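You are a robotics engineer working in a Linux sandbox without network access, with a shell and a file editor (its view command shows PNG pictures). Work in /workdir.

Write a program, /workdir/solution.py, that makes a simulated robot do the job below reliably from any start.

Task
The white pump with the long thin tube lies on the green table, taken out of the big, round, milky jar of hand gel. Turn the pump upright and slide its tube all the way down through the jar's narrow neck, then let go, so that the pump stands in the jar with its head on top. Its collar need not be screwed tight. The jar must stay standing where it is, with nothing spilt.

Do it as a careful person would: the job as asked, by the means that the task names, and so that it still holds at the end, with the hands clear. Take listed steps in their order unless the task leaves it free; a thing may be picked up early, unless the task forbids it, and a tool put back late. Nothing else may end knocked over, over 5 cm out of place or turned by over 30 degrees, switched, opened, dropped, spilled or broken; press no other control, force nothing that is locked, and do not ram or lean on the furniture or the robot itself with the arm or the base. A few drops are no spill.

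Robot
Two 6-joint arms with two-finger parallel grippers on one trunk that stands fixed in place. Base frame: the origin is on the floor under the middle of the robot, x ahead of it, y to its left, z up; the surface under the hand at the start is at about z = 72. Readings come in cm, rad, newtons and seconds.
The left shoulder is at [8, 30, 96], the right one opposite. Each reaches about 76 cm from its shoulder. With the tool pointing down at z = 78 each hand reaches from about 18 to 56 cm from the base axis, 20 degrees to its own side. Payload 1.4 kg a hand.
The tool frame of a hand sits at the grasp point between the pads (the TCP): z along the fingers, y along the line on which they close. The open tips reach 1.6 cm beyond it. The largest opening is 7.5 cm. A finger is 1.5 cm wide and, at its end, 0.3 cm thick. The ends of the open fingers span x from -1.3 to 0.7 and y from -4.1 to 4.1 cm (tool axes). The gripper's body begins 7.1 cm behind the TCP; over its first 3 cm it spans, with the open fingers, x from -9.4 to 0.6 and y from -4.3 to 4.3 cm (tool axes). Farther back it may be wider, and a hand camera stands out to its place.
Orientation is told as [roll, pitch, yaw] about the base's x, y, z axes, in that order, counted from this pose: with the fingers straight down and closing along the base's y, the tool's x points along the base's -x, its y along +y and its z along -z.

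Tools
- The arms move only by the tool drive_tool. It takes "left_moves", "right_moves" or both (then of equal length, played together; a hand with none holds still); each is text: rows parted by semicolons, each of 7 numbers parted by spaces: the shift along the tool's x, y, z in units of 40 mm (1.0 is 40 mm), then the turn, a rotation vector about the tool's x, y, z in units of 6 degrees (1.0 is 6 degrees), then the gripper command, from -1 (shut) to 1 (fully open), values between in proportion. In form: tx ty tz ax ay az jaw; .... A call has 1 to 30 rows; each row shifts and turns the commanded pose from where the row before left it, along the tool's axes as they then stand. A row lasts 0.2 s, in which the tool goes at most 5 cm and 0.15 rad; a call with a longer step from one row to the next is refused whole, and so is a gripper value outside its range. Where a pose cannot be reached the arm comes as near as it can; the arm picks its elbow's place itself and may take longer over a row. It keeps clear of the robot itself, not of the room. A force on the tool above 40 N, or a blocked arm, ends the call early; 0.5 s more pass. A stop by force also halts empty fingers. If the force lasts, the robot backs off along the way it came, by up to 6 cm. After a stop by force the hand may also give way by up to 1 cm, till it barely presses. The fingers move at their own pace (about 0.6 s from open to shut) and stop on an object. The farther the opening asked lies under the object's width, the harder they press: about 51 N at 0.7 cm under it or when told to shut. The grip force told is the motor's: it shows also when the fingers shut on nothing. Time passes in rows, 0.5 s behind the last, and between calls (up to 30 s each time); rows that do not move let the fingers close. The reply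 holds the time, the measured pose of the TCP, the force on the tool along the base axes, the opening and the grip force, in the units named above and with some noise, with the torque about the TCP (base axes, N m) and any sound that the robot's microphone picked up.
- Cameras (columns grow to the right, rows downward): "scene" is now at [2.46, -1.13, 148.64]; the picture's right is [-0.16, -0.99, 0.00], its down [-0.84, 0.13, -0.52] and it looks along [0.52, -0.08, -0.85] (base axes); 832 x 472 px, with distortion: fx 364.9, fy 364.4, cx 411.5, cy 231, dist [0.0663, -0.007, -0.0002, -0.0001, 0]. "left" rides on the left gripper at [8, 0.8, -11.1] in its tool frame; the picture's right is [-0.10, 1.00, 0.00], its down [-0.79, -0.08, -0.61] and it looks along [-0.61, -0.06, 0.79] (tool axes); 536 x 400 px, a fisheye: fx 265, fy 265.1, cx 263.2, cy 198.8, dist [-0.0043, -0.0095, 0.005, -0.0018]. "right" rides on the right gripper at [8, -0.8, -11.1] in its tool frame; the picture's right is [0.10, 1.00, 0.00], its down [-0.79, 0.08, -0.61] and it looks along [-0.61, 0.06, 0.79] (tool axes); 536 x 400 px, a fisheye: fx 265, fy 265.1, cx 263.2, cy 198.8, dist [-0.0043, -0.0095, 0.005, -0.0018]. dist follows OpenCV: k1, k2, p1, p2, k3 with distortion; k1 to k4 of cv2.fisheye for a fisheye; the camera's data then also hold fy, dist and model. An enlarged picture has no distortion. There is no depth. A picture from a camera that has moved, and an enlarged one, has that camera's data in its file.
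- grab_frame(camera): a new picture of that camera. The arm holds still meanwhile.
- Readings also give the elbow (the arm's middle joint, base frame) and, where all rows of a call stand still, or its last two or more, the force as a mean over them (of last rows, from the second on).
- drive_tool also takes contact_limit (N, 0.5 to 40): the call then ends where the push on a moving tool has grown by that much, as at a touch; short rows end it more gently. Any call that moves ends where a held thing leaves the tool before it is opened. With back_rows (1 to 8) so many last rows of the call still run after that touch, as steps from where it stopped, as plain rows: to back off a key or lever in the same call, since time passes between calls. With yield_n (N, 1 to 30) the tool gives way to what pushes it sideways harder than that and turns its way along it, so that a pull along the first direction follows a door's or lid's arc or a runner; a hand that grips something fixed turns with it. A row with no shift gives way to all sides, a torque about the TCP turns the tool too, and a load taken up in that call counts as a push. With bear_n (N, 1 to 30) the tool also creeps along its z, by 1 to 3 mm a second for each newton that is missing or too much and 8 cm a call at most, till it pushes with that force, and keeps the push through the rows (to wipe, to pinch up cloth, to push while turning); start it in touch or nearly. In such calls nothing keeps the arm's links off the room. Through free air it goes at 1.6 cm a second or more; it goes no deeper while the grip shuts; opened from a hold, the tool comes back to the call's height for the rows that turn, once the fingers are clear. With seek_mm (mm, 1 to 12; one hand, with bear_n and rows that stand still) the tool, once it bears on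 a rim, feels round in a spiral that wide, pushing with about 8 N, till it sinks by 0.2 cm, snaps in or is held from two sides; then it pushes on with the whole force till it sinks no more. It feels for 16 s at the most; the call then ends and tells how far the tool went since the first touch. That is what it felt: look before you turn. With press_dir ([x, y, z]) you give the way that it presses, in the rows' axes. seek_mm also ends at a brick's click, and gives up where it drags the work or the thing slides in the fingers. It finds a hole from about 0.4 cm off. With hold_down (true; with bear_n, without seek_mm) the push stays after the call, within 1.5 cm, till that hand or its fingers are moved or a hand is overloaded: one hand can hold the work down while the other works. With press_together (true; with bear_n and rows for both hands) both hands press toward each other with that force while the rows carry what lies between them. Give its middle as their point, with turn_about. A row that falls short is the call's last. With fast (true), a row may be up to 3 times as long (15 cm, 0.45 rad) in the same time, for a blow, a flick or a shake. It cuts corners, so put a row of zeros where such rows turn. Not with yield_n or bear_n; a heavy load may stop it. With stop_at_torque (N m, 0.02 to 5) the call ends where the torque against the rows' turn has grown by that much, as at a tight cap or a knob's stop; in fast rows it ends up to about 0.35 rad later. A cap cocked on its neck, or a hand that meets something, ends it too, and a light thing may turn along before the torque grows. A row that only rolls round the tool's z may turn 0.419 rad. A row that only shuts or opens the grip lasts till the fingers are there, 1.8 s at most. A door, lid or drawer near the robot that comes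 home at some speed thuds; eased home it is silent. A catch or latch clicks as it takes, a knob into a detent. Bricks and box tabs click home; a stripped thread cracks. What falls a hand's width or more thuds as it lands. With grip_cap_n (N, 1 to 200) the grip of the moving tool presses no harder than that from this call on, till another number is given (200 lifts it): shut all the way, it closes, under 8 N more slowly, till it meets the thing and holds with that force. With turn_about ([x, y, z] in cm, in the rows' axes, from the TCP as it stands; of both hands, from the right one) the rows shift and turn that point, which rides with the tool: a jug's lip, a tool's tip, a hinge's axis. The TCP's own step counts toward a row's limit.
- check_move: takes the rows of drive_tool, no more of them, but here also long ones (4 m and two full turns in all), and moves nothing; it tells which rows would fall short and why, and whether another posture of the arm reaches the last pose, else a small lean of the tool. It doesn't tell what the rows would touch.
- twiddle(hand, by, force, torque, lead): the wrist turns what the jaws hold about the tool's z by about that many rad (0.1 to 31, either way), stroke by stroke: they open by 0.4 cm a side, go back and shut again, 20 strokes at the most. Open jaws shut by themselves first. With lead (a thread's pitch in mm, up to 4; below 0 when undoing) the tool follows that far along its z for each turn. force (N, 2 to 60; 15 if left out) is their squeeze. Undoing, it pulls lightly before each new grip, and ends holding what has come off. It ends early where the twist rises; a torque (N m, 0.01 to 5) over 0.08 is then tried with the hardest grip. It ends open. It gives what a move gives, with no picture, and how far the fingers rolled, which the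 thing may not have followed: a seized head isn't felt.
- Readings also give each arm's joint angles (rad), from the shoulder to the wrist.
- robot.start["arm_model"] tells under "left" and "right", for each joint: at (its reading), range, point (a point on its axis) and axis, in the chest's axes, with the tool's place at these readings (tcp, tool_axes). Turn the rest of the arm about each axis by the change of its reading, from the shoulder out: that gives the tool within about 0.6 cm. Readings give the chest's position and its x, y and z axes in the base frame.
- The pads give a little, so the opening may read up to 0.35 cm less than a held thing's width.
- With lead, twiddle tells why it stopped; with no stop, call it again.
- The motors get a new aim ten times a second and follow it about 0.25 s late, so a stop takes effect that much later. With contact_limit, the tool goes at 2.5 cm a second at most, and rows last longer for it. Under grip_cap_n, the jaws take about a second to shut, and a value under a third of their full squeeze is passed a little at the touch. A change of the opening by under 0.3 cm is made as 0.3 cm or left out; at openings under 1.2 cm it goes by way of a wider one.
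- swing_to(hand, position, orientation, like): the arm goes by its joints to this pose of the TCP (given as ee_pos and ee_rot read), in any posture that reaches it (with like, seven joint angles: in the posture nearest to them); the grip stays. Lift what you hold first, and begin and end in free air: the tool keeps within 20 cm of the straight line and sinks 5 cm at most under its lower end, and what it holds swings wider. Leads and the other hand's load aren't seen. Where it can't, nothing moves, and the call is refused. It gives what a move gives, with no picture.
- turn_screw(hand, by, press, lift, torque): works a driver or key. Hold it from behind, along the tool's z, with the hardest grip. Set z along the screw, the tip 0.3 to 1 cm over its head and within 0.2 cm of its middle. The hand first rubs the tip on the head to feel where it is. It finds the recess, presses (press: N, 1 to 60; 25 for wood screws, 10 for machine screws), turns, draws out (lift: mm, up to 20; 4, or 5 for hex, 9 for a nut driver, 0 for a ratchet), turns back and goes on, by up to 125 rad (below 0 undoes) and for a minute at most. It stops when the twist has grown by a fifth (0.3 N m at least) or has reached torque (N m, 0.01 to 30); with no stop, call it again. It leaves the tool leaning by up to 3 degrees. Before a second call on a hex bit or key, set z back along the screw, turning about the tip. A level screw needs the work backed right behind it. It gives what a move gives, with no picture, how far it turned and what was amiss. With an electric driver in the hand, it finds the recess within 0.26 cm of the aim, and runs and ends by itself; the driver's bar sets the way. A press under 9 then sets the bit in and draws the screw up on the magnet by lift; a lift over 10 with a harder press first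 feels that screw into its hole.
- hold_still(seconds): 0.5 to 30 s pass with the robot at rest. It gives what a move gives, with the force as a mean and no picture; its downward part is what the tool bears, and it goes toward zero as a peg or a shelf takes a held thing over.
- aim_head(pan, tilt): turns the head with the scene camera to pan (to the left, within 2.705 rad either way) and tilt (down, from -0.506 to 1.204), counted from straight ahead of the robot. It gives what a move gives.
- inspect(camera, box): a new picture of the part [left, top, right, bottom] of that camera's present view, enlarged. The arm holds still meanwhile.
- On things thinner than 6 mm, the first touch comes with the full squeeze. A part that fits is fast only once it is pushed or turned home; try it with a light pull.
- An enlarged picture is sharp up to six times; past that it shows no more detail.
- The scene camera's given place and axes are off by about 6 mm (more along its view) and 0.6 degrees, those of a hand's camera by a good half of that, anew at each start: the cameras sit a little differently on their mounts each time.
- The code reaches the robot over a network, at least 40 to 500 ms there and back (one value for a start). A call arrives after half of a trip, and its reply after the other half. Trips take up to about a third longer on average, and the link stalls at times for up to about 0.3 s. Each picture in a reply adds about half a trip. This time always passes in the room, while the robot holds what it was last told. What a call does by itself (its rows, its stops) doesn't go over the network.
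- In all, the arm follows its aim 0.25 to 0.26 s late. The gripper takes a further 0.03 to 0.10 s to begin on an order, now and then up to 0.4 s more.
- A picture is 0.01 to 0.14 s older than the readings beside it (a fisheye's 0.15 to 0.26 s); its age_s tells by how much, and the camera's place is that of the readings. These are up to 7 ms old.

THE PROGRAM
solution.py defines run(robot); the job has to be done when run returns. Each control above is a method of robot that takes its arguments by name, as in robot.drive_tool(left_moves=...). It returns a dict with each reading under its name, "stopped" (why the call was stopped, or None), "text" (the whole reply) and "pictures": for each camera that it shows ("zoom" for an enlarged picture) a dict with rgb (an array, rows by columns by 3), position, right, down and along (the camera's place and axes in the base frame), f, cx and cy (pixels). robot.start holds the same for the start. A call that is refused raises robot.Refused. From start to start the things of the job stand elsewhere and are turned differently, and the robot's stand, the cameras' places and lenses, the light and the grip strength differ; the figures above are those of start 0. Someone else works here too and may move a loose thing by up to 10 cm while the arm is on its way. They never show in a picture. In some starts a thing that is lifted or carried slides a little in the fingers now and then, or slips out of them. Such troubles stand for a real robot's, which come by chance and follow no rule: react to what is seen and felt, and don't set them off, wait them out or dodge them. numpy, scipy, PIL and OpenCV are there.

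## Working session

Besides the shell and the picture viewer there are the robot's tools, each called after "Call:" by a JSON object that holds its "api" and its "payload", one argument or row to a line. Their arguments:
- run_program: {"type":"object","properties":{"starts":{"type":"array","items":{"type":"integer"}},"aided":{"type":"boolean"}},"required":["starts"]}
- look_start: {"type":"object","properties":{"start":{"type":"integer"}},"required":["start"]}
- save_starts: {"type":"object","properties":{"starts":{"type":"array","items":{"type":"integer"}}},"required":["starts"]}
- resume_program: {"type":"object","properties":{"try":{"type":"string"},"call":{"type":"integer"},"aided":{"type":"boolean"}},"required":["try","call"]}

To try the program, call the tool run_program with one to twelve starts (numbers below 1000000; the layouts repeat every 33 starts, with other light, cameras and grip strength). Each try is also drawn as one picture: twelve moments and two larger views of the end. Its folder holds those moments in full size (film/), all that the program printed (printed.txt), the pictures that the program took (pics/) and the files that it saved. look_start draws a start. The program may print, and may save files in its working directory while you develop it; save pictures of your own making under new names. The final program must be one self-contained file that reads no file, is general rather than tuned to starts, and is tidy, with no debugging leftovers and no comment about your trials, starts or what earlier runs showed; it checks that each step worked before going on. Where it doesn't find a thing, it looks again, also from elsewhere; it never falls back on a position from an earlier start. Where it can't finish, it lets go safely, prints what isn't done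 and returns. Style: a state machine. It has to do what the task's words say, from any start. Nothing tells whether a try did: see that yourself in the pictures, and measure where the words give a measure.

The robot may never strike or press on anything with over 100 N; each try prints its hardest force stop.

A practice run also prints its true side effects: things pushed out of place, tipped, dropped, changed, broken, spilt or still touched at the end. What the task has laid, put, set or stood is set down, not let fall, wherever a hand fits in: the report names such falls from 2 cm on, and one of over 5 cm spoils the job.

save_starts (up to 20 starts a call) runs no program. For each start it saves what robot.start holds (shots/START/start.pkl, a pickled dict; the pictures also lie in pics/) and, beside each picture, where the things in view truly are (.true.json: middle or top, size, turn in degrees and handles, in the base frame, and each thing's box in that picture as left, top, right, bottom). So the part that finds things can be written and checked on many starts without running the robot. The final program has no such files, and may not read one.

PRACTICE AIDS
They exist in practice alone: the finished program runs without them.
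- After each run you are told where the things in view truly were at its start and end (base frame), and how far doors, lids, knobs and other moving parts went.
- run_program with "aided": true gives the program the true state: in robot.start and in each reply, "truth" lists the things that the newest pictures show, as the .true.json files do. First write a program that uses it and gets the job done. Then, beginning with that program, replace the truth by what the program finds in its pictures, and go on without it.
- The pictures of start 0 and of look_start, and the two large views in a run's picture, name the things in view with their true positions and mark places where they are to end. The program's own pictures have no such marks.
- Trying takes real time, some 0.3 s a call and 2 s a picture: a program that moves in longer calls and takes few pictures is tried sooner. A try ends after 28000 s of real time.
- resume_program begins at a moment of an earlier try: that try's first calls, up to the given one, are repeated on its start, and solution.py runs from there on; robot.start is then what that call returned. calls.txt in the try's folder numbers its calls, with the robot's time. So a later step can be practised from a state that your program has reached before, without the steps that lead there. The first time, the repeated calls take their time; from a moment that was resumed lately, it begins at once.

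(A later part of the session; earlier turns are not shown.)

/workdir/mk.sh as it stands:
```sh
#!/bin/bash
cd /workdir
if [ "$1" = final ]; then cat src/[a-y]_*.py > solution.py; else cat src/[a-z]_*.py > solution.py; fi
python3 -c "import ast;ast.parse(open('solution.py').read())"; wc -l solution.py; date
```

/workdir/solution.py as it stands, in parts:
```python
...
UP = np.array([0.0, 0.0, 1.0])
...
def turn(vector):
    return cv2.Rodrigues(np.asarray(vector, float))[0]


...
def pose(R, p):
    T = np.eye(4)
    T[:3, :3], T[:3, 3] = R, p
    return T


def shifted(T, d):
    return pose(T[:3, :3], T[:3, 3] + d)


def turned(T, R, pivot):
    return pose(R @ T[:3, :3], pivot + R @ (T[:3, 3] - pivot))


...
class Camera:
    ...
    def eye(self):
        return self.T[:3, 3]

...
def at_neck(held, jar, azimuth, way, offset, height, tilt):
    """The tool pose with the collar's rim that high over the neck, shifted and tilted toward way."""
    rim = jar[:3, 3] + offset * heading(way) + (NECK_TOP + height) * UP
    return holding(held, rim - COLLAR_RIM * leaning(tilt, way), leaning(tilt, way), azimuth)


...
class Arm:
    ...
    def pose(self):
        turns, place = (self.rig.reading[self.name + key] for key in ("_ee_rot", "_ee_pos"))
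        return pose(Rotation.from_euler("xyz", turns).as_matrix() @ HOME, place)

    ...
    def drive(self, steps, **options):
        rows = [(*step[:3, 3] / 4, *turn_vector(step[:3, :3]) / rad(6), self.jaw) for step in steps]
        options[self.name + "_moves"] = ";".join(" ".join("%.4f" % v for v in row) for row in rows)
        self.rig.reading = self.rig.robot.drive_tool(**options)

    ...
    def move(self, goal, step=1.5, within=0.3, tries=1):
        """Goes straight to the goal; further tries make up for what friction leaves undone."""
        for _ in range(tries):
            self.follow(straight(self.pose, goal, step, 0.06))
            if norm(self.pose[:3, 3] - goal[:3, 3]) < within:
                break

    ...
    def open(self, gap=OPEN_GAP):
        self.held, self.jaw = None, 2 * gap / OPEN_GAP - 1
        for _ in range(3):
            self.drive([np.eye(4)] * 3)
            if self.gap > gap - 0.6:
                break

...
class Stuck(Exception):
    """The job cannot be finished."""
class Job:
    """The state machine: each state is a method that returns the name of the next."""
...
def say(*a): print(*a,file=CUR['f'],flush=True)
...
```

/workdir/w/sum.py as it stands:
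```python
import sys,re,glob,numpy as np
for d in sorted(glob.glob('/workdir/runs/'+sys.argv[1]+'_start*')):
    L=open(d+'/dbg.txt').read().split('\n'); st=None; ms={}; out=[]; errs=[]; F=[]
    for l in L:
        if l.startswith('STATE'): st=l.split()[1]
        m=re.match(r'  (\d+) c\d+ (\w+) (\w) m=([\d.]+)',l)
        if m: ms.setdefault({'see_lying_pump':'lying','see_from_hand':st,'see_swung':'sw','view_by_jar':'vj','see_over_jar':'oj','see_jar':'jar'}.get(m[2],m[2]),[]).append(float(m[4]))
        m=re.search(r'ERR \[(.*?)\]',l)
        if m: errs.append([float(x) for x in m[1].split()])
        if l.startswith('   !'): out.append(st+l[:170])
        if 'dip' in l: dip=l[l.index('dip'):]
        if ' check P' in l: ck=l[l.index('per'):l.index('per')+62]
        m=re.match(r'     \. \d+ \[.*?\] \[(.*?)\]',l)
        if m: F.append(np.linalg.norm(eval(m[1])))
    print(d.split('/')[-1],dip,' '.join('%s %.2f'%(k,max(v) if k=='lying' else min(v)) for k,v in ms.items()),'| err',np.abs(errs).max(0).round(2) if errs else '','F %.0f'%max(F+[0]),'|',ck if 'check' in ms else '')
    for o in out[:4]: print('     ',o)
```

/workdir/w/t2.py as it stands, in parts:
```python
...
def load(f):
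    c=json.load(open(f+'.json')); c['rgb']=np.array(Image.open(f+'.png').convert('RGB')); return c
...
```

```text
truly, at the start (base frame, cm): pump collar middle [59.9, 12.3, 75.9], turned 74.0 degrees; hand gel pump jar middle [53.0, -13.5, 81.8], turned -99.0 degrees; measuring jug middle [40.3, -33.2, 79.2], turned -105.0 degrees; sixth empty oval bottle press disc middle [42.4, -52.3, 88.2], turned to 0.0 degrees (shut 0.0, open 22.0); white cap middle [42.4, -52.3, 86.8], turned 65.0 degrees; spray bottle middle [28.3, -11.3, 85.5], turned 135.0 degrees; empty oval bottle middle [42.4, -52.3, 79.7], turned 65.0 degrees; funnel middle [20.5, -43.1, 76.4], turned 165.0 degrees; fourth empty oval bottle press disc middle [48.4, -58.3, 88.2], turned to 0.0 degrees (shut 0.0, open 22.0); white cap middle [48.4, -58.3, 86.8], turned 51.0 degrees; empty oval bottle middle [48.4, -58.3, 79.7], turned 51.0 degrees; empty oval bottle middle [35.4, -59.4, 79.7], turned 58.0 degrees; kitchen scale middle [66.5, -43.8, 72.9], turned 45.0 degrees; hand gel spout middle [69.5, 22.4, 72.8], turned to -0.0 degrees (shut -180.0, open 180.0); white cap middle [41.4, -65.4, 86.8], turned 44.0 degrees; empty oval bottle middle [41.4, -65.4, 79.7], turned 44.0 degrees
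truly, at the end (base frame, cm): pump collar middle [52.9, -13.4, 82.9], turned 128.0 degrees; hand gel pump jar middle [52.9, -13.4, 81.8], turned -102.0 degrees; sixth empty oval bottle press disc middle [42.4, -52.3, 88.2], turned to 0.0 degrees (shut 0.0, open 22.0); white cap middle [42.4, -52.3, 86.8], turned 65.0 degrees; fifth empty oval bottle press disc middle [35.4, -59.4, 88.2], turned to -0.0 degrees (shut 0.0, open 22.0); fourth empty oval bottle press disc middle [48.4, -58.3, 88.2], turned to 0.0 degrees (shut 0.0, open 22.0); white cap middle [35.4, -59.4, 86.8], turned 58.0 degrees; hand gel pump middle [52.9, -13.4, 96.2], slid to -0.0 (shut 0.0, open 2.5); white cap middle [48.4, -58.3, 86.8], turned 51.0 degrees; third empty oval bottle press disc middle [41.4, -65.4, 88.2], turned to 0.0 degrees (shut 0.0, open 22.0); white cap middle [41.4, -65.4, 86.8], turned 44.0 degrees; measuring jug middle [40.3, -33.2, 79.2], turned -105.0 degrees; hand gel spout middle [56.5, -10.5, 96.4], turned to 0.0 degrees (shut -180.0, open 180.0); empty oval bottle middle [42.4, -52.3, 79.7], turned 65.0 degrees; second empty oval bottle press disc middle [54.4, -64.3, 88.2], turned to -0.0 degrees (shut 0.0, open 22.0); white cap middle [54.4, -64.3, 86.8], turned 37.0 degrees
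truly, parts that move: sixth empty oval bottle press disc turns from 0 (shut) to 22 (open) degrees: 0 at the start, 0 to 0 on the way, 0 at the end; fourth empty oval bottle press disc turns from 0 (shut) to 22 (open) degrees: 0 at the start, 0 to 0 on the way, 0 at the end; hand gel spout turns from -180 (shut) to 180 (open) degrees: -0 at the start, -0 to -0 on the way, 0 at the end; second empty oval bottle press disc turns from 0 (shut) to 22 (open) degrees: -0 at the start, -0 to -0 on the way, -0 at the end; fifth empty oval bottle press disc turns from 0 (shut) to 22 (open) degrees: -0 at the start, -0 to -0 on the way, -0 at the end; third empty oval bottle press disc turns from 0 (shut) to 22 (open) degrees: 0 at the start, 0 to 0 on the way, 0 at the end; hand gel pump slides from 0 (shut) to 25 (open) mm: -0 at the start, -0 to -0 on the way, -0 at the end; spray bottle trigger turns from 0 (shut) to 20 (open) degrees: -0 at the start, -0 to -0 on the way, -0 at the end
Done: the pump stands in the jar.
survey pick offer take hover aim lower seat release check

start 47: the program ran to its end; ended at 123 s after 83 calls; force stops 1, the hardest at 40 N; side effects: none; picture: runs/020_start47/film.png
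truly, at the start (base frame, cm): pump collar middle [63.8, 8.1, 75.9], turned 78.0 degrees; hand gel pump jar middle [65.6, -20.2, 81.8], turned 100.0 degrees; measuring jug middle [43.8, -36.8, 79.2], turned -105.0 degrees; spray bottle trigger middle [34.4, -17.4, 94.5], turned to -0.0 degrees (shut 0.0, open 20.0); spray bottle middle [31.8, -14.8, 85.5], turned 135.0 degrees; sixth empty oval bottle press disc middle [46.0, -55.9, 88.2], turned to 0.0 degrees (shut 0.0, open 22.0); white cap middle [46.0, -55.9, 86.8], turned 65.0 degrees; funnel middle [24.0, -46.7, 76.4], turned 165.0 degrees; empty oval bottle middle [46.0, -55.9, 79.7], turned 65.0 degrees; fourth empty oval bottle press disc middle [52.0, -61.9, 88.2], turned to 0.0 degrees (shut 0.0, open 22.0); white cap middle [52.0, -61.9, 86.8], turned 51.0 degrees; empty oval bottle middle [38.9, -62.9, 79.7], turned 58.0 degrees; empty oval bottle middle [52.0, -61.9, 79.7], turned 51.0 degrees; kitchen scale middle [70.0, -47.4, 72.9], turned 45.0 degrees; hand gel spout middle [72.8, 18.7, 72.8], turned to -0.0 degrees (shut -180.0, open 180.0); white cap middle [44.9, -68.9, 86.8], turned 44.0 degrees
truly, at the end (base frame, cm): pump collar middle [65.4, -20.3, 82.9], turned 153.0 degrees; hand gel pump jar middle [65.4, -20.3, 81.8], turned 99.0 degrees; sixth empty oval bottle press disc middle [46.0, -55.9, 88.2], turned to 0.0 degrees (shut 0.0, open 22.0); white cap middle [46.0, -55.9, 86.8], turned 65.0 degrees; fifth empty oval bottle press disc middle [38.9, -62.9, 88.2], turned to -0.0 degrees (shut 0.0, open 22.0); white cap middle [38.9, -62.9, 86.8], turned 58.0 degrees; hand gel pump middle [65.4, -20.3, 96.2], slid to -0.0 (shut 0.0, open 2.5); fourth empty oval bottle press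 disc middle [52.0, -61.9, 88.2], turned to 0.0 degrees (shut 0.0, open 22.0); measuring jug middle [43.8, -36.8, 79.2], turned -105.0 degrees; white cap middle [52.0, -61.9, 86.8], turned 51.0 degrees; third empty oval bottle press disc middle [44.9, -68.9, 88.2], turned to 0.0 degrees (shut 0.0, open 22.0); hand gel spout middle [67.5, -16.1, 96.4], turned to -0.0 degrees (shut -180.0, open 180.0); empty oval bottle middle [46.0, -55.9, 79.7], turned 65.0 degrees; white cap middle [44.9, -68.9, 86.8], turned 44.0 degrees; second empty oval bottle press disc middle [58.0, -67.9, 88.2], turned to -0.0 degrees (shut 0.0, open 22.0)
truly, parts that move: spray bottle trigger turns from 0 (shut) to 20 (open) degrees: -0 at the start, -0 to -0 on the way, -0 at the end; sixth empty oval bottle press disc turns from 0 (shut) to 22 (open) degrees: 0 at the start, 0 to 0 on the way, 0 at the end; fourth empty oval bottle press disc turns from 0 (shut) to 22 (open) degrees: 0 at the start, 0 to 0 on the way, 0 at the end; hand gel spout turns from -180 (shut) to 180 (open) degrees: -0 at the start, -0 to -0 on the way, -0 at the end; second empty oval bottle press disc turns from 0 (shut) to 22 (open) degrees: -0 at the start, -0 to -0 on the way, -0 at the end; fifth empty oval bottle press disc turns from 0 (shut) to 22 (open) degrees: -0 at the start, -0 to -0 on the way, -0 at the end; third empty oval bottle press disc turns from 0 (shut) to 22 (open) degrees: 0 at the start, 0 to 0 on the way, 0 at the end; hand gel pump slides from 0 (shut) to 25 (open) mm: -0 at the start, -0 to -0 on the way, -0 at the end
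Done: the pump stands in the jar.
survey pick offer take hover aim lower seat release check

start 50: the program ran to its end; ended at 139 s after 84 calls; force stops 0; side effects: none; picture: runs/020_start50/film.png
truly, at the start (base frame, cm): pump collar middle [59.9, 12.5, 75.9], turned 74.0 degrees; hand gel pump jar middle [58.1, -9.0, 81.8], turned 77.0 degrees; measuring jug middle [40.3, -33.2, 79.2], turned -105.0 degrees; sixth empty oval bottle press disc middle [42.4, -52.3, 88.2], turned to 0.0 degrees (shut 0.0, open 22.0); white cap middle [42.4, -52.3, 86.8], turned 65.0 degrees; spray bottle middle [28.3, -11.3, 85.5], turned 135.0 degrees; empty oval bottle middle [42.4, -52.3, 79.7], turned 65.0 degrees; funnel middle [20.5, -43.1, 76.4], turned 165.0 degrees; fourth empty oval bottle press disc middle [48.4, -58.3, 88.2], turned to 0.0 degrees (shut 0.0, open 22.0); white cap middle [48.4, -58.3, 86.8], turned 51.0 degrees; empty oval bottle middle [48.4, -58.3, 79.7], turned 51.0 degrees; empty oval bottle middle [35.4, -59.4, 79.7], turned 58.0 degrees; kitchen scale middle [66.5, -43.8, 72.9], turned 45.0 degrees; hand gel spout middle [69.6, 22.6, 72.8], turned to -0.0 degrees (shut -180.0, open 180.0); empty oval bottle middle [41.4, -65.4, 79.7], turned 44.0 degrees; second empty oval bottle press disc middle [54.4, -64.3, 88.2], turned to -0.0 degrees (shut 0.0, open 22.0)
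truly, at the end (base frame, cm): pump collar middle [57.9, -9.2, 82.9], turned 151.0 degrees; hand gel pump jar middle [57.9, -9.2, 81.8], turned 78.0 degrees; sixth empty oval bottle press disc middle [42.4, -52.3, 88.2], turned to 0.0 degrees (shut 0.0, open 22.0); white cap middle [42.4, -52.3, 86.8], turned 65.0 degrees; fifth empty oval bottle press disc middle [35.4, -59.4, 88.2], turned to -0.0 degrees (shut 0.0, open 22.0); fourth empty oval bottle press disc middle [48.4, -58.3, 88.2], turned to 0.0 degrees (shut 0.0, open 22.0); white cap middle [35.4, -59.4, 86.8], turned 58.0 degrees; white cap middle [48.4, -58.3, 86.8], turned 51.0 degrees; third empty oval bottle press disc middle [41.4, -65.4, 88.2], turned to 0.0 degrees (shut 0.0, open 22.0); white cap middle [41.4, -65.4, 86.8], turned 44.0 degrees; measuring jug middle [40.3, -33.2, 79.2], turned -105.0 degrees; empty oval bottle middle [42.4, -52.3, 79.7], turned 65.0 degrees; second empty oval bottle press disc middle [54.4, -64.3, 88.2], turned to -0.0 degrees (shut 0.0, open 22.0); white cap middle [54.4, -64.3, 86.8], turned 37.0 degrees; hand gel pump middle [57.9, -9.2, 96.2], slid to -0.0 (shut 0.0, open 2.5); empty oval bottle middle [35.4, -59.4, 79.7], turned 58.0 degrees
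truly, parts that move: sixth empty oval bottle press disc turns from 0 (shut) to 22 (open) degrees: 0 at the start, 0 to 0 on the way, 0 at the end; fourth empty oval bottle press disc turns from 0 (shut) to 22 (open) degrees: 0 at the start, 0 to 0 on the way, 0 at the end; hand gel spout turns from -180 (shut) to 180 (open) degrees: -0 at the start, -0 to 0.1 on the way, 0.1 at the end; second empty oval bottle press disc turns from 0 (shut) to 22 (open) degrees: -0 at the start, -0 to -0 on the way, -0 at the end; fifth empty oval bottle press disc turns from 0 (shut) to 22 (open) degrees: -0 at the start, -0 to -0 on the way, -0 at the end; third empty oval bottle press disc turns from 0 (shut) to 22 (open) degrees: 0 at the start, 0 to 0 on the way, 0 at the end; hand gel pump slides from 0 (shut) to 25 (open) mm: -0 at the start, -0 to -0 on the way, -0 at the end; spray bottle trigger turns from 0 (shut) to 20 (open) degrees: -0 at the start, -0 to -0 on the way, -0 at the end
Done: the pump stands in the jar.
survey pick offer take hover aim lower seat release check

start 56: the program ran to its end; ended at 147 s after 105 calls; force stops 0; side effects: none; picture: runs/020_start56/film.png
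truly, at the start (base frame, cm): pump collar middle [59.6, 12.6, 75.9], turned 73.0 degrees; hand gel pump jar middle [44.0, -2.4, 81.8], turned -169.0 degrees; measuring jug middle [40.3, -33.2, 79.2], turned -105.0 degrees; sixth empty oval bottle press disc middle [42.4, -52.3, 88.2], turned to 0.0 degrees (shut 0.0, open 22.0); white cap middle [42.4, -52.3, 86.8], turned 65.0 degrees; spray bottle middle [28.3, -11.3, 85.5], turned 135.0 degrees; empty oval bottle middle [42.4, -52.3, 79.7], turned 65.0 degrees; funnel middle [20.5, -43.1, 76.4], turned 165.0 degrees; fourth empty oval bottle press disc middle [48.4, -58.3, 88.2], turned to 0.0 degrees (shut 0.0, open 22.0); white cap middle [48.4, -58.3, 86.8], turned 51.0 degrees; empty oval bottle middle [48.4, -58.3, 79.7], turned 51.0 degrees; empty oval bottle middle [35.4, -59.4, 79.7], turned 58.0 degrees; kitchen scale middle [66.5, -43.8, 72.9], turned 45.0 degrees; hand gel spout middle [69.4, 22.4, 72.8], turned to -0.0 degrees (shut -180.0, open 180.0); empty oval bottle middle [41.4, -65.4, 79.7], turned 44.0 degrees; hand gel pump middle [71.4, 18.2, 73.7], slid to -0.0 (shut 0.0, open 2.5)
truly, at the end (base frame, cm): pump collar middle [43.8, -2.3, 82.9], turned 176.0 degrees; hand gel pump jar middle [43.8, -2.3, 81.8], turned -171.0 degrees; sixth empty oval bottle press disc middle [42.4, -52.3, 88.2], turned to 0.0 degrees (shut 0.0, open 22.0); white cap middle [42.4, -52.3, 86.8], turned 65.0 degrees; spray bottle trigger middle [30.9, -13.9, 94.5], turned to -0.0 degrees (shut 0.0, open 20.0); fifth empty oval bottle press disc middle [35.4, -59.4, 88.2], turned to -0.0 degrees (shut 0.0, open 22.0); fourth empty oval bottle press disc middle [48.4, -58.3, 88.2], turned to 0.0 degrees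 (shut 0.0, open 22.0); white cap middle [35.4, -59.4, 86.8], turned 58.0 degrees; white cap middle [48.4, -58.3, 86.8], turned 51.0 degrees; third empty oval bottle press disc middle [41.4, -65.4, 88.2], turned to 0.0 degrees (shut 0.0, open 22.0); measuring jug middle [40.3, -33.2, 79.2], turned -105.0 degrees; white cap middle [41.4, -65.4, 86.8], turned 44.0 degrees; empty oval bottle middle [42.4, -52.3, 79.7], turned 65.0 degrees; second empty oval bottle press disc middle [54.4, -64.3, 88.2], turned to -0.0 degrees (shut 0.0, open 22.0); white cap middle [54.4, -64.3, 86.8], turned 37.0 degrees; hand gel pump middle [43.8, -2.3, 96.2], slid to -0.0 (shut 0.0, open 2.5)
truly, parts that move: sixth empty oval bottle press disc turns from 0 (shut) to 22 (open) degrees: 0 at the start, 0 to 0 on the way, 0 at the end; fourth empty oval bottle press disc turns from 0 (shut) to 22 (open) degrees: 0 at the start, 0 to 0 on the way, 0 at the end; hand gel spout turns from -180 (shut) to 180 (open) degrees: -0 at the start, -0.3 to -0 on the way, -0.3 at the end; hand gel pump slides from 0 (shut) to 25 (open) mm: -0 at the start, -0 to -0 on the way, -0 at the end; second empty oval bottle press disc turns from 0 (shut) to 22 (open) degrees: -0 at the start, -0 to -0 on the way, -0 at the end; fifth empty oval bottle press disc turns from 0 (shut) to 22 (open) degrees: -0 at the start, -0 to -0 on the way, -0 at the end; third empty oval bottle press disc turns from 0 (shut) to 22 (open) degrees: 0 at the start, 0 to 0 on the way, 0 at the end; spray bottle trigger turns from 0 (shut) to 20 (open) degrees: -0 at the start, -0 to -0 on the way, -0 at the end
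Done: the pump stands in the jar.
survey pick offer take take hover aim lower seat release check

start 57: the program ran to its end; ended at 134 s after 86 calls; force stops 0; side effects: none; picture: runs/020_start57/film.png
truly, at the start (base frame, cm): pump collar middle [60.1, 12.2, 75.9], turned 75.0 degrees; hand gel pump jar middle [61.9, -8.8, 81.8], turned -133.0 degrees; measuring jug middle [40.3, -33.2, 79.2], turned -105.0 degrees; sixth empty oval bottle press disc middle [42.4, -52.3, 88.2], turned to 0.0 degrees (shut 0.0, open 22.0); white cap middle [42.4, -52.3, 86.8], turned 65.0 degrees; spray bottle middle [28.3, -11.3, 85.5], turned 135.0 degrees; empty oval bottle middle [42.4, -52.3, 79.7], turned 65.0 degrees; funnel middle [20.5, -43.1, 76.4], turned 165.0 degrees; fourth empty oval bottle press disc middle [48.4, -58.3, 88.2], turned to 0.0 degrees (shut 0.0, open 22.0); white cap middle [48.4, -58.3, 86.8], turned 51.0 degrees; empty oval bottle middle [48.4, -58.3, 79.7], turned 51.0 degrees; empty oval bottle middle [35.4, -59.4, 79.7], turned 58.0 degrees; kitchen scale middle [66.5, -43.8, 72.9], turned 45.0 degrees; hand gel spout middle [69.6, 22.4, 72.8], turned to -0.0 degrees (shut -180.0, open 180.0); empty oval bottle middle [41.4, -65.4, 79.7], turned 44.0 degrees; hand gel pump middle [71.7, 18.3, 73.7], slid to -0.0 (shut 0.0, open 2.5)
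truly, at the end (base frame, cm): pump collar middle [61.7, -8.7, 82.9], turned 134.0 degrees; hand gel pump jar middle [61.7, -8.7, 81.8], turned -137.0 degrees; sixth empty oval bottle press disc middle [42.4, -52.3, 88.2], turned to 0.0 degrees (shut 0.0, open 22.0); white cap middle [42.4, -52.3, 86.8], turned 65.0 degrees; fifth empty oval bottle press disc middle [35.4, -59.4, 88.2], turned to -0.0 degrees (shut 0.0, open 22.0); fourth empty oval bottle press disc middle [48.4, -58.3, 88.2], turned to 0.0 degrees (shut 0.0, open 22.0); white cap middle [35.4, -59.4, 86.8], turned 58.0 degrees; white cap middle [48.4, -58.3, 86.8], turned 51.0 degrees; third empty oval bottle press disc middle [41.4, -65.4, 88.2], turned to 0.0 degrees (shut 0.0, open 22.0); white cap middle [41.4, -65.4, 86.8], turned 44.0 degrees; measuring jug middle [40.3, -33.2, 79.2], turned -105.0 degrees; empty oval bottle middle [42.4, -52.3, 79.7], turned 65.0 degrees; second empty oval bottle press disc middle [54.4, -64.3, 88.2], turned to -0.0 degrees (shut 0.0, open 22.0); white cap middle [54.4, -64.3, 86.8], turned 37.0 degrees; empty oval bottle middle [35.4, -59.4, 79.7], turned 58.0 degrees; empty oval bottle middle [48.4, -58.3, 79.7], turned 51.0 degrees
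truly, parts that move: sixth empty oval bottle press disc turns from 0 (shut) to 22 (open) degrees: 0 at the start, 0 to 0 on the way, 0 at the end; fourth empty oval bottle press disc turns from 0 (shut) to 22 (open) degrees: 0 at the start, 0 to 0 on the way, 0 at the end; hand gel spout turns from -180 (shut) to 180 (open) degrees: -0 at the start, -0 to -0 on the way, 0 at the end; hand gel pump slides from 0 (shut) to 25 (open) mm: -0 at the start, -0 to -0 on the way, -0 at the end; second empty oval bottle press disc turns from 0 (shut) to 22 (open) degrees: -0 at the start, -0 to -0 on the way, -0 at the end; fifth empty oval bottle press disc turns from 0 (shut) to 22 (open) degrees: -0 at the start, -0 to -0 on the way, -0 at the end; third empty oval bottle press disc turns from 0 (shut) to 22 (open) degrees: 0 at the start, 0 to 0 on the way, 0 at the end; kitchen scale tare button slides from 0 (shut) to 2 (open) mm: -0 at the start, -0 to -0 on the way, -0 at the end
Done: the pump stands in the jar.
survey pick offer take hover aim lower seat release check

start 58: the program ran to its end; ended at 122 s after 87 calls; force stops 0; side effects: none; picture: runs/020_start58/film.png
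truly, at the start (base frame, cm): pump collar middle [60.1, 11.4, 75.9], turned 78.0 degrees; hand gel pump jar middle [54.2, -6.2, 81.8], turned 163.0 degrees; measuring jug middle [40.3, -33.2, 79.2], turned -105.0 degrees; sixth empty oval bottle press disc middle [42.4, -52.3, 88.2], turned to 0.0 degrees (shut 0.0, open 22.0); white cap middle [42.4, -52.3, 86.8], turned 65.0 degrees; spray bottle middle [28.3, -11.3, 85.5], turned 135.0 degrees; empty oval bottle middle [42.4, -52.3, 79.7], turned 65.0 degrees; funnel middle [20.5, -43.1, 76.4], turned 165.0 degrees; fourth empty oval bottle press disc middle [48.4, -58.3, 88.2], turned to 0.0 degrees (shut 0.0, open 22.0); white cap middle [48.4, -58.3, 86.8], turned 51.0 degrees; empty oval bottle middle [48.4, -58.3, 79.7], turned 51.0 degrees; empty oval bottle middle [35.4, -59.4, 79.7], turned 58.0 degrees; kitchen scale middle [66.5, -43.8, 72.9], turned 45.0 degrees; hand gel spout middle [69.1, 22.1, 72.8], turned to -0.0 degrees (shut -180.0, open 180.0); empty oval bottle middle [41.4, -65.4, 79.7], turned 44.0 degrees; hand gel pump middle [71.4, 18.1, 73.7], slid to -0.0 (shut 0.0, open 2.5)
truly, at the end (base frame, cm): pump collar middle [54.1, -6.1, 82.9], turned 166.0 degrees; hand gel pump jar middle [54.1, -6.1, 81.8], turned 163.0 degrees; sixth empty oval bottle press disc middle [42.4, -52.3, 88.2], turned to 0.0 degrees (shut 0.0, open 22.0); white cap middle [42.4, -52.3, 86.8], turned 65.0 degrees; fifth empty oval bottle press disc middle [35.4, -59.4, 88.2], turned to -0.0 degrees (shut 0.0, open 22.0); fourth empty oval bottle press disc middle [48.4, -58.3, 88.2], turned to 0.0 degrees (shut 0.0, open 22.0); white cap middle [35.4, -59.4, 86.8], turned 58.0 degrees; white cap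 middle [48.4, -58.3, 86.8], turned 51.0 degrees; third empty oval bottle press disc middle [41.4, -65.4, 88.2], turned to 0.0 degrees (shut 0.0, open 22.0); white cap middle [41.4, -65.4, 86.8], turned 44.0 degrees; measuring jug middle [40.3, -33.2, 79.2], turned -105.0 degrees; empty oval bottle middle [42.4, -52.3, 79.7], turned 65.0 degrees; second empty oval bottle press disc middle [54.4, -64.3, 88.2], turned to -0.0 degrees (shut 0.0, open 22.0); white cap middle [54.4, -64.3, 86.8], turned 37.0 degrees; hand gel pump middle [54.1, -6.1, 96.2], slid to -0.0 (shut 0.0, open 2.5); empty oval bottle middle [35.4, -59.4, 79.7], turned 58.0 degrees
truly, parts that move: sixth empty oval bottle press disc turns from 0 (shut) to 22 (open) degrees: 0 at the start, 0 to 0 on the way, 0 at the end; fourth empty oval bottle press disc turns from 0 (shut) to 22 (open) degrees: 0 at the start, 0 to 0 on the way, 0 at the end; hand gel spout turns from -180 (shut) to 180 (open) degrees: -0 at the start, -0 to 0.1 on the way, 0.1 at the end; hand gel pump slides from 0 (shut) to 25 (open) mm: -0 at the start, -0 to -0 on the way, -0 at the end; second empty oval bottle press disc turns from 0 (shut) to 22 (open) degrees: -0 at the start, -0 to -0 on the way, -0 at the end; fifth empty oval bottle press disc turns from 0 (shut) to 22 (open) degrees: -0 at the start, -0 to -0 on the way, -0 at the end; third empty oval bottle press disc turns from 0 (shut) to 22 (open) degrees: 0 at the start, 0 to 0 on the way, 0 at the end; spray bottle trigger turns from 0 (shut) to 20 (open) degrees: -0 at the start, -0 to -0 on the way, -0 at the end
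Done: the pump stands in the jar.
survey pick offer take hover aim lower seat release check

start 59: the program ran to its end; ended at 116 s after 86 calls; force stops 0; side effects: none; picture: runs/020_start59/film.png
truly, at the start (base frame, cm): pump collar middle [60.3, 11.9, 75.9], turned 77.0 degrees; hand gel pump jar middle [58.2, -18.7, 81.8], turned -1.0 degrees; measuring jug middle [40.3, -33.2, 79.2], turned -105.0 degrees; sixth empty oval bottle press disc middle [42.4, -52.3, 88.2], turned to 0.0 degrees (shut 0.0, open 22.0); white cap middle [42.4, -52.3, 86.8], turned 65.0 degrees; spray bottle middle [28.3, -11.3, 85.5], turned 135.0 degrees; empty oval bottle middle [42.4, -52.3, 79.7], turned 65.0 degrees; funnel middle [20.5, -43.1, 76.4], turned 165.0 degrees; fourth empty oval bottle press disc middle [48.4, -58.3, 88.2], turned to 0.0 degrees (shut 0.0, open 22.0); white cap middle [48.4, -58.3, 86.8], turned 51.0 degrees; empty oval bottle middle [48.4, -58.3, 79.7], turned 51.0 degrees; empty oval bottle middle [35.4, -59.4, 79.7], turned 58.0 degrees; kitchen scale middle [66.5, -43.8, 72.9], turned 45.0 degrees; hand gel spout middle [69.4, 22.3, 72.8], turned to -0.0 degrees (shut -180.0, open 180.0); white cap middle [41.4, -65.4, 86.8], turned 44.0 degrees; empty oval bottle middle [41.4, -65.4, 79.7], turned 44.0 degrees
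truly, at the end (base frame, cm): pump collar middle [58.1, -18.7, 82.9], turned 116.0 degrees; hand gel pump jar middle [58.1, -18.8, 81.8], turned -1.0 degrees; sixth empty oval bottle press disc middle [42.4, -52.3, 88.2], turned to 0.0 degrees (shut 0.0, open 22.0); white cap middle [42.4, -52.3, 86.8], turned 65.0 degrees; hand gel pump middle [58.1, -18.7, 96.2], slid to -0.0 (shut 0.0, open 2.5); fifth empty oval bottle press disc middle [35.4, -59.4, 88.2], turned to -0.0 degrees (shut 0.0, open 22.0); fourth empty oval bottle press disc middle [48.4, -58.3, 88.2], turned to 0.0 degrees (shut 0.0, open 22.0); white cap middle [35.4, -59.4, 86.8], turned 58.0 degrees; white cap middle [48.4, -58.3, 86.8], turned 51.0 degrees; hand gel spout middle [62.3, -16.7, 96.4], turned to 0.0 degrees (shut -180.0, open 180.0); third empty oval bottle press disc middle [41.4, -65.4, 88.2], turned to 0.0 degrees (shut 0.0, open 22.0); white cap middle [41.4, -65.4, 86.8], turned 44.0 degrees; measuring jug middle [40.3, -33.2, 79.2], turned -105.0 degrees; empty oval bottle middle [42.4, -52.3, 79.7], turned 65.0 degrees; second empty oval bottle press disc middle [54.4, -64.3, 88.2], turned to -0.0 degrees (shut 0.0, open 22.0); white cap middle [54.4, -64.3, 86.8], turned 37.0 degrees
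truly, parts that move: sixth empty oval bottle press disc turns from 0 (shut) to 22 (open) degrees: 0 at the start, 0 to 0 on the way, 0 at the end; fourth empty oval bottle press disc turns from 0 (shut) to 22 (open) degrees: 0 at the start, 0 to 0 on the way, 0 at the end; hand gel spout turns from -180 (shut) to 180 (open) degrees: -0 at the start, -0 to -0 on the way, 0 at the end; second empty oval bottle press disc turns from 0 (shut) to 22 (open) degrees: -0 at the start, -0 to -0 on the way, -0 at the end; fifth empty oval bottle press disc turns from 0 (shut) to 22 (open) degrees: -0 at the start, -0 to -0 on the way, -0 at the end; third empty oval bottle press disc turns from 0 (shut) to 22 (open) degrees: 0 at the start, 0 to 0 on the way, 0 at the end; hand gel pump slides from 0 (shut) to 25 (open) mm: -0 at the start, -0 to -0 on the way, -0 at the end; spray bottle trigger turns from 0 (shut) to 20 (open) degrees: -0 at the start, -0 to -0 on the way, -0 at the end
Done: the pump stands in the jar.
survey pick offer take hover aim lower seat release check

start 60: the program ran to its end; ended at 169 s after 91 calls; force stops 0; side effects: none; picture: runs/020_start60/film.png
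truly, at the start (base frame, cm): pump collar middle [60.4, 11.7, 75.9], turned 78.0 degrees; hand gel pump jar middle [66.1, -9.3, 81.8], turned 37.0 degrees; measuring jug middle [40.3, -33.2, 79.2], turned -105.0 degrees; sixth empty oval bottle press disc middle [42.4, -52.3, 88.2], turned to 0.0 degrees (shut 0.0, open 22.0); white cap middle [42.4, -52.3, 86.8], turned 65.0 degrees; spray bottle middle [28.3, -11.3, 85.5], turned 135.0 degrees; empty oval bottle middle [42.4, -52.3, 79.7], turned 65.0 degrees; funnel middle [20.5, -43.1, 76.4], turned 165.0 degrees; fourth empty oval bottle press disc middle [48.4, -58.3, 88.2], turned to 0.0 degrees (shut 0.0, open 22.0); white cap middle [48.4, -58.3, 86.8], turned 51.0 degrees; empty oval bottle middle [48.4, -58.3, 79.7], turned 51.0 degrees; empty oval bottle middle [35.4, -59.4, 79.7], turned 58.0 degrees; kitchen scale middle [66.5, -43.8, 72.9], turned 45.0 degrees; hand gel spout middle [69.4, 22.4, 72.8], turned to -0.0 degrees (shut -180.0, open 180.0); empty oval bottle middle [41.4, -65.4, 79.7], turned 44.0 degrees; second empty oval bottle press disc middle [54.4, -64.3, 88.2], turned to -0.0 degrees (shut 0.0, open 22.0)
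truly, at the end (base frame, cm): pump collar middle [66.0, -9.4, 82.9], turned 131.0 degrees; hand gel pump jar middle [66.0, -9.4, 81.8], turned 34.0 degrees; sixth empty oval bottle press disc middle [42.4, -52.3, 88.2], turned to 0.0 degrees (shut 0.0, open 22.0); white cap middle [42.4, -52.3, 86.8], turned 65.0 degrees; fifth empty oval bottle press disc middle [35.4, -59.4, 88.2], turned to -0.0 degrees (shut 0.0, open 22.0); fourth empty oval bottle press disc middle [48.4, -58.3, 88.2], turned to 0.0 degrees (shut 0.0, open 22.0); white cap middle [35.4, -59.4, 86.8], turned 58.0 degrees; white cap middle [48.4, -58.3, 86.8], turned 51.0 degrees; third empty oval bottle press disc middle [41.4, -65.4, 88.2], turned to 0.0 degrees (shut 0.0, open 22.0); measuring jug middle [40.3, -33.2, 79.2], turned -105.0 degrees; white cap middle [41.4, -65.4, 86.8], turned 44.0 degrees; empty oval bottle middle [42.4, -52.3, 79.7], turned 65.0 degrees; second empty oval bottle press disc middle [54.4, -64.3, 88.2], turned to -0.0 degrees (shut 0.0, open 22.0); white cap middle [54.4, -64.3, 86.8], turned 37.0 degrees; empty oval bottle middle [35.4, -59.4, 79.7], turned 58.0 degrees; empty oval bottle middle [48.4, -58.3, 79.7], turned 51.0 degrees
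truly, parts that move: sixth empty oval bottle press disc turns from 0 (shut) to 22 (open) degrees: 0 at the start, 0 to 0 on the way, 0 at the end; fourth empty oval bottle press disc turns from 0 (shut) to 22 (open) degrees: 0 at the start, 0 to 0 on the way, 0 at the end; hand gel spout turns from -180 (shut) to 180 (open) degrees: -0 at the start, -0.1 to 0.1 on the way, -0.1 at the end; second empty oval bottle press disc turns from 0 (shut) to 22 (open) degrees: -0 at the start, -0 to -0 on the way, -0 at the end; fifth empty oval bottle press disc turns from 0 (shut) to 22 (open) degrees: -0 at the start, -0 to -0 on the way, -0 at the end; third empty oval bottle press disc turns from 0 (shut) to 22 (open) degrees: 0 at the start, 0 to 0 on the way, 0 at the end; hand gel pump slides from 0 (shut) to 25 (open) mm: -0 at the start, -0 to -0 on the way, -0 at the end
Done: the pump stands in the jar.
survey pick offer take hover aim lower seat release check

start 65: the program ran to its end; ended at 170 s after 93 calls; force stops 0; side effects: none; picture: runs/020_start65/film.png
truly, at the start (base frame, cm): pump collar middle [60.1, 12.4, 75.9], turned 75.0 degrees; hand gel pump jar middle [65.7, -6.2, 81.8], turned 70.0 degrees; measuring jug middle [40.3, -33.2, 79.2], turned -105.0 degrees; sixth empty oval bottle press disc middle [42.4, -52.3, 88.2], turned to 0.0 degrees (shut 0.0, open 22.0); white cap middle [42.4, -52.3, 86.8], turned 65.0 degrees; spray bottle middle [28.3, -11.3, 85.5], turned 135.0 degrees; empty oval bottle middle [42.4, -52.3, 79.7], turned 65.0 degrees; funnel middle [20.5, -43.1, 76.4], turned 165.0 degrees; fourth empty oval bottle press disc middle [48.4, -58.3, 88.2], turned to 0.0 degrees (shut 0.0, open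 22.0); white cap middle [48.4, -58.3, 86.8], turned 51.0 degrees; empty oval bottle middle [48.4, -58.3, 79.7], turned 51.0 degrees; empty oval bottle middle [35.4, -59.4, 79.7], turned 58.0 degrees; kitchen scale middle [66.5, -43.8, 72.9], turned 45.0 degrees; hand gel spout middle [69.6, 22.5, 72.8], turned to -0.0 degrees (shut -180.0, open 180.0); empty oval bottle middle [41.4, -65.4, 79.7], turned 44.0 degrees; hand gel pump middle [71.7, 18.4, 73.7], slid to -0.0 (shut 0.0, open 2.5)
truly, at the end (base frame, cm): pump collar middle [65.9, -6.3, 82.9], turned -112.0 degrees; hand gel pump jar middle [65.9, -6.3, 81.8], turned 75.0 degrees; sixth empty oval bottle press disc middle [42.4, -52.3, 88.2], turned to 0.0 degrees (shut 0.0, open 22.0); white cap middle [42.4, -52.3, 86.8], turned 65.0 degrees; fifth empty oval bottle press disc middle [35.4, -59.4, 88.2], turned to -0.0 degrees (shut 0.0, open 22.0); fourth empty oval bottle press disc middle [48.4, -58.3, 88.2], turned to 0.0 degrees (shut 0.0, open 22.0); white cap middle [35.4, -59.4, 86.8], turned 58.0 degrees; white cap middle [48.4, -58.3, 86.8], turned 51.0 degrees; third empty oval bottle press disc middle [41.4, -65.4, 88.2], turned to 0.0 degrees (shut 0.0, open 22.0); white cap middle [41.4, -65.4, 86.8], turned 44.0 degrees; measuring jug middle [40.3, -33.2, 79.2], turned -105.0 degrees; empty oval bottle middle [42.4, -52.3, 79.7], turned 65.0 degrees; second empty oval bottle press disc middle [54.4, -64.3, 88.2], turned to -0.0 degrees (shut 0.0, open 22.0); white cap middle [54.4, -64.3, 86.8], turned 37.0 degrees; empty oval bottle middle [35.4, -59.4, 79.7], turned 58.0 degrees; empty oval bottle middle [48.4, -58.3, 79.7], turned 51.0 degrees
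truly, parts that move: sixth empty oval bottle press disc turns from 0 (shut) to 22 (open) degrees: 0 at the start, 0 to 0 on the way, 0 at the end; fourth empty oval bottle press disc turns from 0 (shut) to 22 (open) degrees: 0 at the start, 0 to 0 on the way, 0 at the end; hand gel spout turns from -180 (shut) to 180 (open) degrees: -0 at the start, -0.1 to -0 on the way, -0.1 at the end; hand gel pump slides from 0 (shut) to 25 (open) mm: -0 at the start, -0 to -0 on the way, -0 at the end; second empty oval bottle press disc turns from 0 (shut) to 22 (open) degrees: -0 at the start, -0 to -0 on the way, -0 at the end; fifth empty oval bottle press disc turns from 0 (shut) to 22 (open) degrees: -0 at the start, -0 to -0 on the way, -0 at the end; third empty oval bottle press disc turns from 0 (shut) to 22 (open) degrees: 0 at the start, 0 to 0 on the way, 0 at the end
Done: the pump stands in the jar.
survey pick offer take offer take hover aim lower seat release check
```

```bash
cd /workdir; python3 w/sum.py 020 | cut -c1-165; cut -c1-150 runs/020_start56/dbg.txt | sed -n '/STATE offer/,/STATE hover/p'; cut -c1-150 runs/020_start47/dbg.txt | grep -B6 -A3 '   !'
```

```text
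020_start42 dip 10 az 63 jar 0.68 lying 0.76 pick 0.73 sw 0.22 take 0.55 polished 0.54 vj 0.58 oj 0.61 check 0.71 | err [0.09 0.11 0.43] F 13 | per [0.73 0.66] head 
020_start44 dip 10 az 37 jar 0.61 lying 0.77 pick 0.69 sw 0.31 take 0.64 vj 0.57 oj 0.50 check 0.62 | err [0.17 0.17 0.32] F 14 | per [0.67 0.53] head 0.54 rel [ 0.0
      release   ! 88 right 119.0 None ["right hand out of reach, approached as far as the arm can: row 1 (row 1: the arm can't take that pose from this posture; shor
020_start45 dip 15 az 80 jar 0.73 lying 0.79 pick 0.67 sw 0.03 polished 0.51 take 0.66 vj 0.68 oj 0.65 check 0.73 | err [0.11 0.13 0.13] F 13 | per [0.75 0.68] head 
020_start46 dip 30 az 50 jar 0.66 lying 0.78 pick 0.69 sw 0.63 take 0.64 vj 0.63 oj 0.57 check 0.73 | err [0.24 0.2  0.14] F 13 | per [0.77 0.66] head 0.64 rel [-0.0
020_start47 dip 0 az 57 jar 0.72 lying 0.78 pick 0.68 sw 0.60 take 0.58 vj 0.59 oj 0.61 check 0.63 | err [0.14 0.14 0.58] F 7 | per [0.66 0.56] head 0.53 rel [ 0.11 
      seat   ! 72 right 104.5 stopped in row 1 (right hand): the force on the tool passed its limit at 40 N (the readings are from after the stop); the commanded pos
020_start50 dip 10 az 66 jar 0.70 lying 0.78 pick 0.71 sw 0.19 take 0.59 polished 0.54 vj 0.65 oj 0.56 check 0.64 | err [0.27 0.16 0.58] F 11 | per [0.76 0.47] head 
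020_start56 dip 30 az 77 jar 0.70 lying 0.78 pick 0.59 sw 0.65 take 0.66 vj 0.63 oj 0.60 check 0.71 | err [0.12 0.14 0.84] F 10 | per [0.74 0.62] head 0.59 rel [ 0.0
020_start57 dip 10 az 57 jar 0.69 lying 0.78 pick 0.68 sw 0.60 take 0.70 vj 0.60 oj 0.50 check 0.58 | err [0.19 0.14 0.75] F 12 | per [0.75 0.34] head 0.52 rel [ 0.1
020_start58 dip 10 az 82 jar 0.73 lying 0.79 pick 0.73 sw 0.19 take 0.62 polished 0.52 vj 0.61 oj 0.67 check 0.73 | err [0.26 0.09 0.28] F 9 | per [0.77 0.65] head 0
020_start59 dip 30 az 31 jar 0.68 lying 0.79 pick 0.65 sw 0.58 take 0.60 vj 0.65 oj 0.57 check 0.61 | err [0.33 0.15 0.68] F 12 | per [0.68 0.5 ] head 0.54 rel [ 0.0
020_start60 dip 5 az 46 jar 0.64 lying 0.80 pick 0.71 sw 0.21 take 0.52 polished 0.52 vj 0.56 oj 0.56 check 0.72 | err [0.17 0.11 0.64] F 14 | per [0.74 0.67] head 0
      release   ! 84 right 151.1 None ["right hand out of reach, approached as far as the arm can: row 1 (row 1: the arm can't take that pose from this posture; shor
020_start65 dip 0 az 50 jar 0.69 lying 0.79 pick 0.69 sw 0.61 take 0.63 vj 0.55 oj 0.52 check 0.57 | err [0.15 0.11 0.66] F 12 | per [0.63 0.46] head 0.51 rel [ 0.09
STATE offer t 32.4 call 19 gaps 0.38 7.5
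STATE take t 44.7 call 23 gaps 0.38 7.5
  5 c24 see_swung P m=0.65 d=[-1.74  1.1   1.81] 6.5deg err [-1.38  0.02  2.07] 5.4 2.1s
  6 c28 see_from_hand P m=0.67 d=[-0.21  0.47  0.11] 2.0deg err [-1.58  0.46  2.27] 6.1 1.5s
  7 c31 see_from_hand P m=0.76 d=[-0.26  0.14 -0.3 ] 0.3deg err [-1.84  0.61  1.97] 5.9 0.6s
STATE take t 59.1 call 35 gaps 0.38 7.5
  8 c36 see_swung P m=0.65 d=[-1.61  0.98  1.87] 7.0deg err [-1.25 -0.18  2.16] 6.0 1.0s
  9 c39 see_from_hand P m=0.66 d=[-0.33  0.59  0.08] 1.8deg err [-1.58  0.41  2.24] 4.7 0.4s
  10 c41 see_from_hand P m=0.74 d=[-0.21  0.19 -0.31] 0.4deg err [-1.79  0.6   1.94] 5.0 0.5s
  11 c47 see_swung P m=0.70 d=[-0.27  0.06  0.05] 0.8deg err [-1.88  0.62  1.93] 5.5 1.6s
  held [-0.51  0.28 -0.19] [-0.86  0.   -0.52] planned [-0.52  0.    0.  ] [-0.87  0.   -0.5 ]
STATE hover t 73.4 call 47 gaps 4.54 4.57
     . 66 [65.38, -21.05, 93.47] [-3.0, 0.4, 2.7] 4.62
     . 67 [65.35, -20.92, 93.48] [3.2, -0.3, 0.7] 4.62
     . 68 [65.21, -20.83, 93.51] [5.5, -0.9, -0.5] 4.62
     . 69 [64.72, -20.65, 93.37] [6.6, -0.6, -0.5] 4.62
     . 70 [64.7, -20.59, 93.35] [6.3, -0.6, 0.2] 4.62
     . 71 [64.71, -20.65, 93.1] [3.1, -0.1, -0.4] 4.62
   ! 72 right 104.5 stopped in row 1 (right hand): the force on the tool passed its limit at 40 N (the readings are from after the stop); the commande
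     . 73 [64.56, -20.45, 93.01] [-2.1, -0.2, 1.2] 4.61
  28 c74 view_by_jar J m=0.66 d=[-0.23 -0.06  0.02] 0.1deg 0.3s
  29 c75 view_by_jar J m=0.59 d=[-0.13  0.02 -0.04] 0.1deg 0.2s
```

```bash
cd /workdir && grep -h '   !' runs/020_start44/dbg.txt runs/020_start60/dbg.txt | cut -c1-330; cat > w/faults.py <<'E'

# ---- fault injection, development only
PLAN=PLAN_HERE
_step2=Job.step
def drop(job,arm):
    j=arm.jaw; arm.jaw=0.9; arm.drive([np.eye(4)]*4); arm.jaw=j; arm.drive([np.eye(4)]*4); say('  FAULT dropped from',arm.name,arm.pose[:3,3])
def step2(self,state):
    if 'fault' not in CUR or CUR.get('fjob') is not self:
        c=[t for t in self.rig.robot.start['truth'] if t['name']=='hand gel pump jar'][0]['centre']
        k=min(PLAN,key=lambda k:np.hypot(k[0]-c[0],k[1]-c[1])); CUR['fault']=PLAN[k]; CUR['fjob']=self; print('FAULT',PLAN[k])
    f=CUR['fault']; first=self.visits[state]==0
    if first:
        if f=='slipL' and state=='take': drop(self,self.left)
        if f=='slipL0' and state=='offer': drop(self,self.left)
        if f=='slipR' and state=='hover': drop(self,self.right)
        if f=='slipNeck' and state=='lower': drop(self,self.right)
        if f=='slipHover' and state=='aim': drop(self,self.right)
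        if f=='pump8' and state=='pick': self.pump=shifted(self.pump,np.array([-5,6.,0]))
        if f=='pump4' and state=='pick': self.pump=turned(shifted(self.pump,np.array([-2.5,3.,0])),turn(UP*0.3),self.pump[:3,3])
        if f=='jar3' and state=='offer': self.jar=shifted(self.jar,np.array([-2,2.2,0]))
        if f=='jar8' and state=='offer': self.jar=shifted(self.jar,np.array([2,7.5,0]))
        if f=='unseated' and state=='seat':
            self.visits['seat']+=1; self.right.move(at_neck(self.seen,self.jar,self.azimuth,0,0.7,0.2,0),tries=3); return 'release'
        if f=='pullseated' and state=='release' and self.visits['withdraw']==0: state='withdraw'
        if f=='search' and state=='pick' and self.visits['search']==0: self.pump=None; state='search'
        if f=='stuckR' and state=='hover': raise Stuck('test')
        if f=='stuckL' and state=='take': raise Stuck('test')
        if f=='stuckNeck' and state=='seat': raise Stuck('test')
        if f=='withdraw' and state=='seat' and self.visits['withdraw']==0: state='withdraw'
        if f=='layR' and state=='hover' and self.visits['lay_down']==0: state='lay_down'
    return _step2(self,state)
Job.step=step2
E
cat > mkf.sh <<'E'
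#!/bin/bash
cd /workdir; ./mk.sh; python3 - "$1" <<'P'
import sys,json,glob
plan={}
for a in sys.argv[1].split():
    s,f=a.split(':'); c=[t for t in json.load(open(f'shots/{int(s)%33}/pics/000_scene.true.json'))['things'] if t['name']=='hand gel pump jar'][0]['centre']
    plan[(c[0],c[1])]=f
open('solution.py','a').write('\n'+open('w/faults.py').read().replace('PLAN_HERE',repr(plan))); print(plan)
P
E
chmod +x mkf.sh; ./mkf.sh "4:slipL 7:slipR 5:pump8 2:jar3 0:unseated 8:pullseated"
```

```text
   ! 88 right 119.0 None ["right hand out of reach, approached as far as the arm can: row 1 (row 1: the arm can't take that pose from this posture; short by 0.0 cm and 0.052 rad)"] [65.35, -15.07, 91.82] gap 7.48
   ! 84 right 151.1 None ["right hand out of reach, approached as far as the arm can: row 1 (row 1: the arm can't take that pose from this posture; short by 0.0 cm and 0.052 rad)"] [65.35, -9.23, 93.32] gap 7.49
1580 solution.py
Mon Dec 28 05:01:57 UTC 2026
{(63.2, -12.2): 'slipL', (66.3, -10.0): 'slipR', (59.8, -8.1): 'pump8', (57.9, -1.8): 'jar3', (50.3, -5.2): 'unseated', (56.1, -8.6): 'pullseated'}
```

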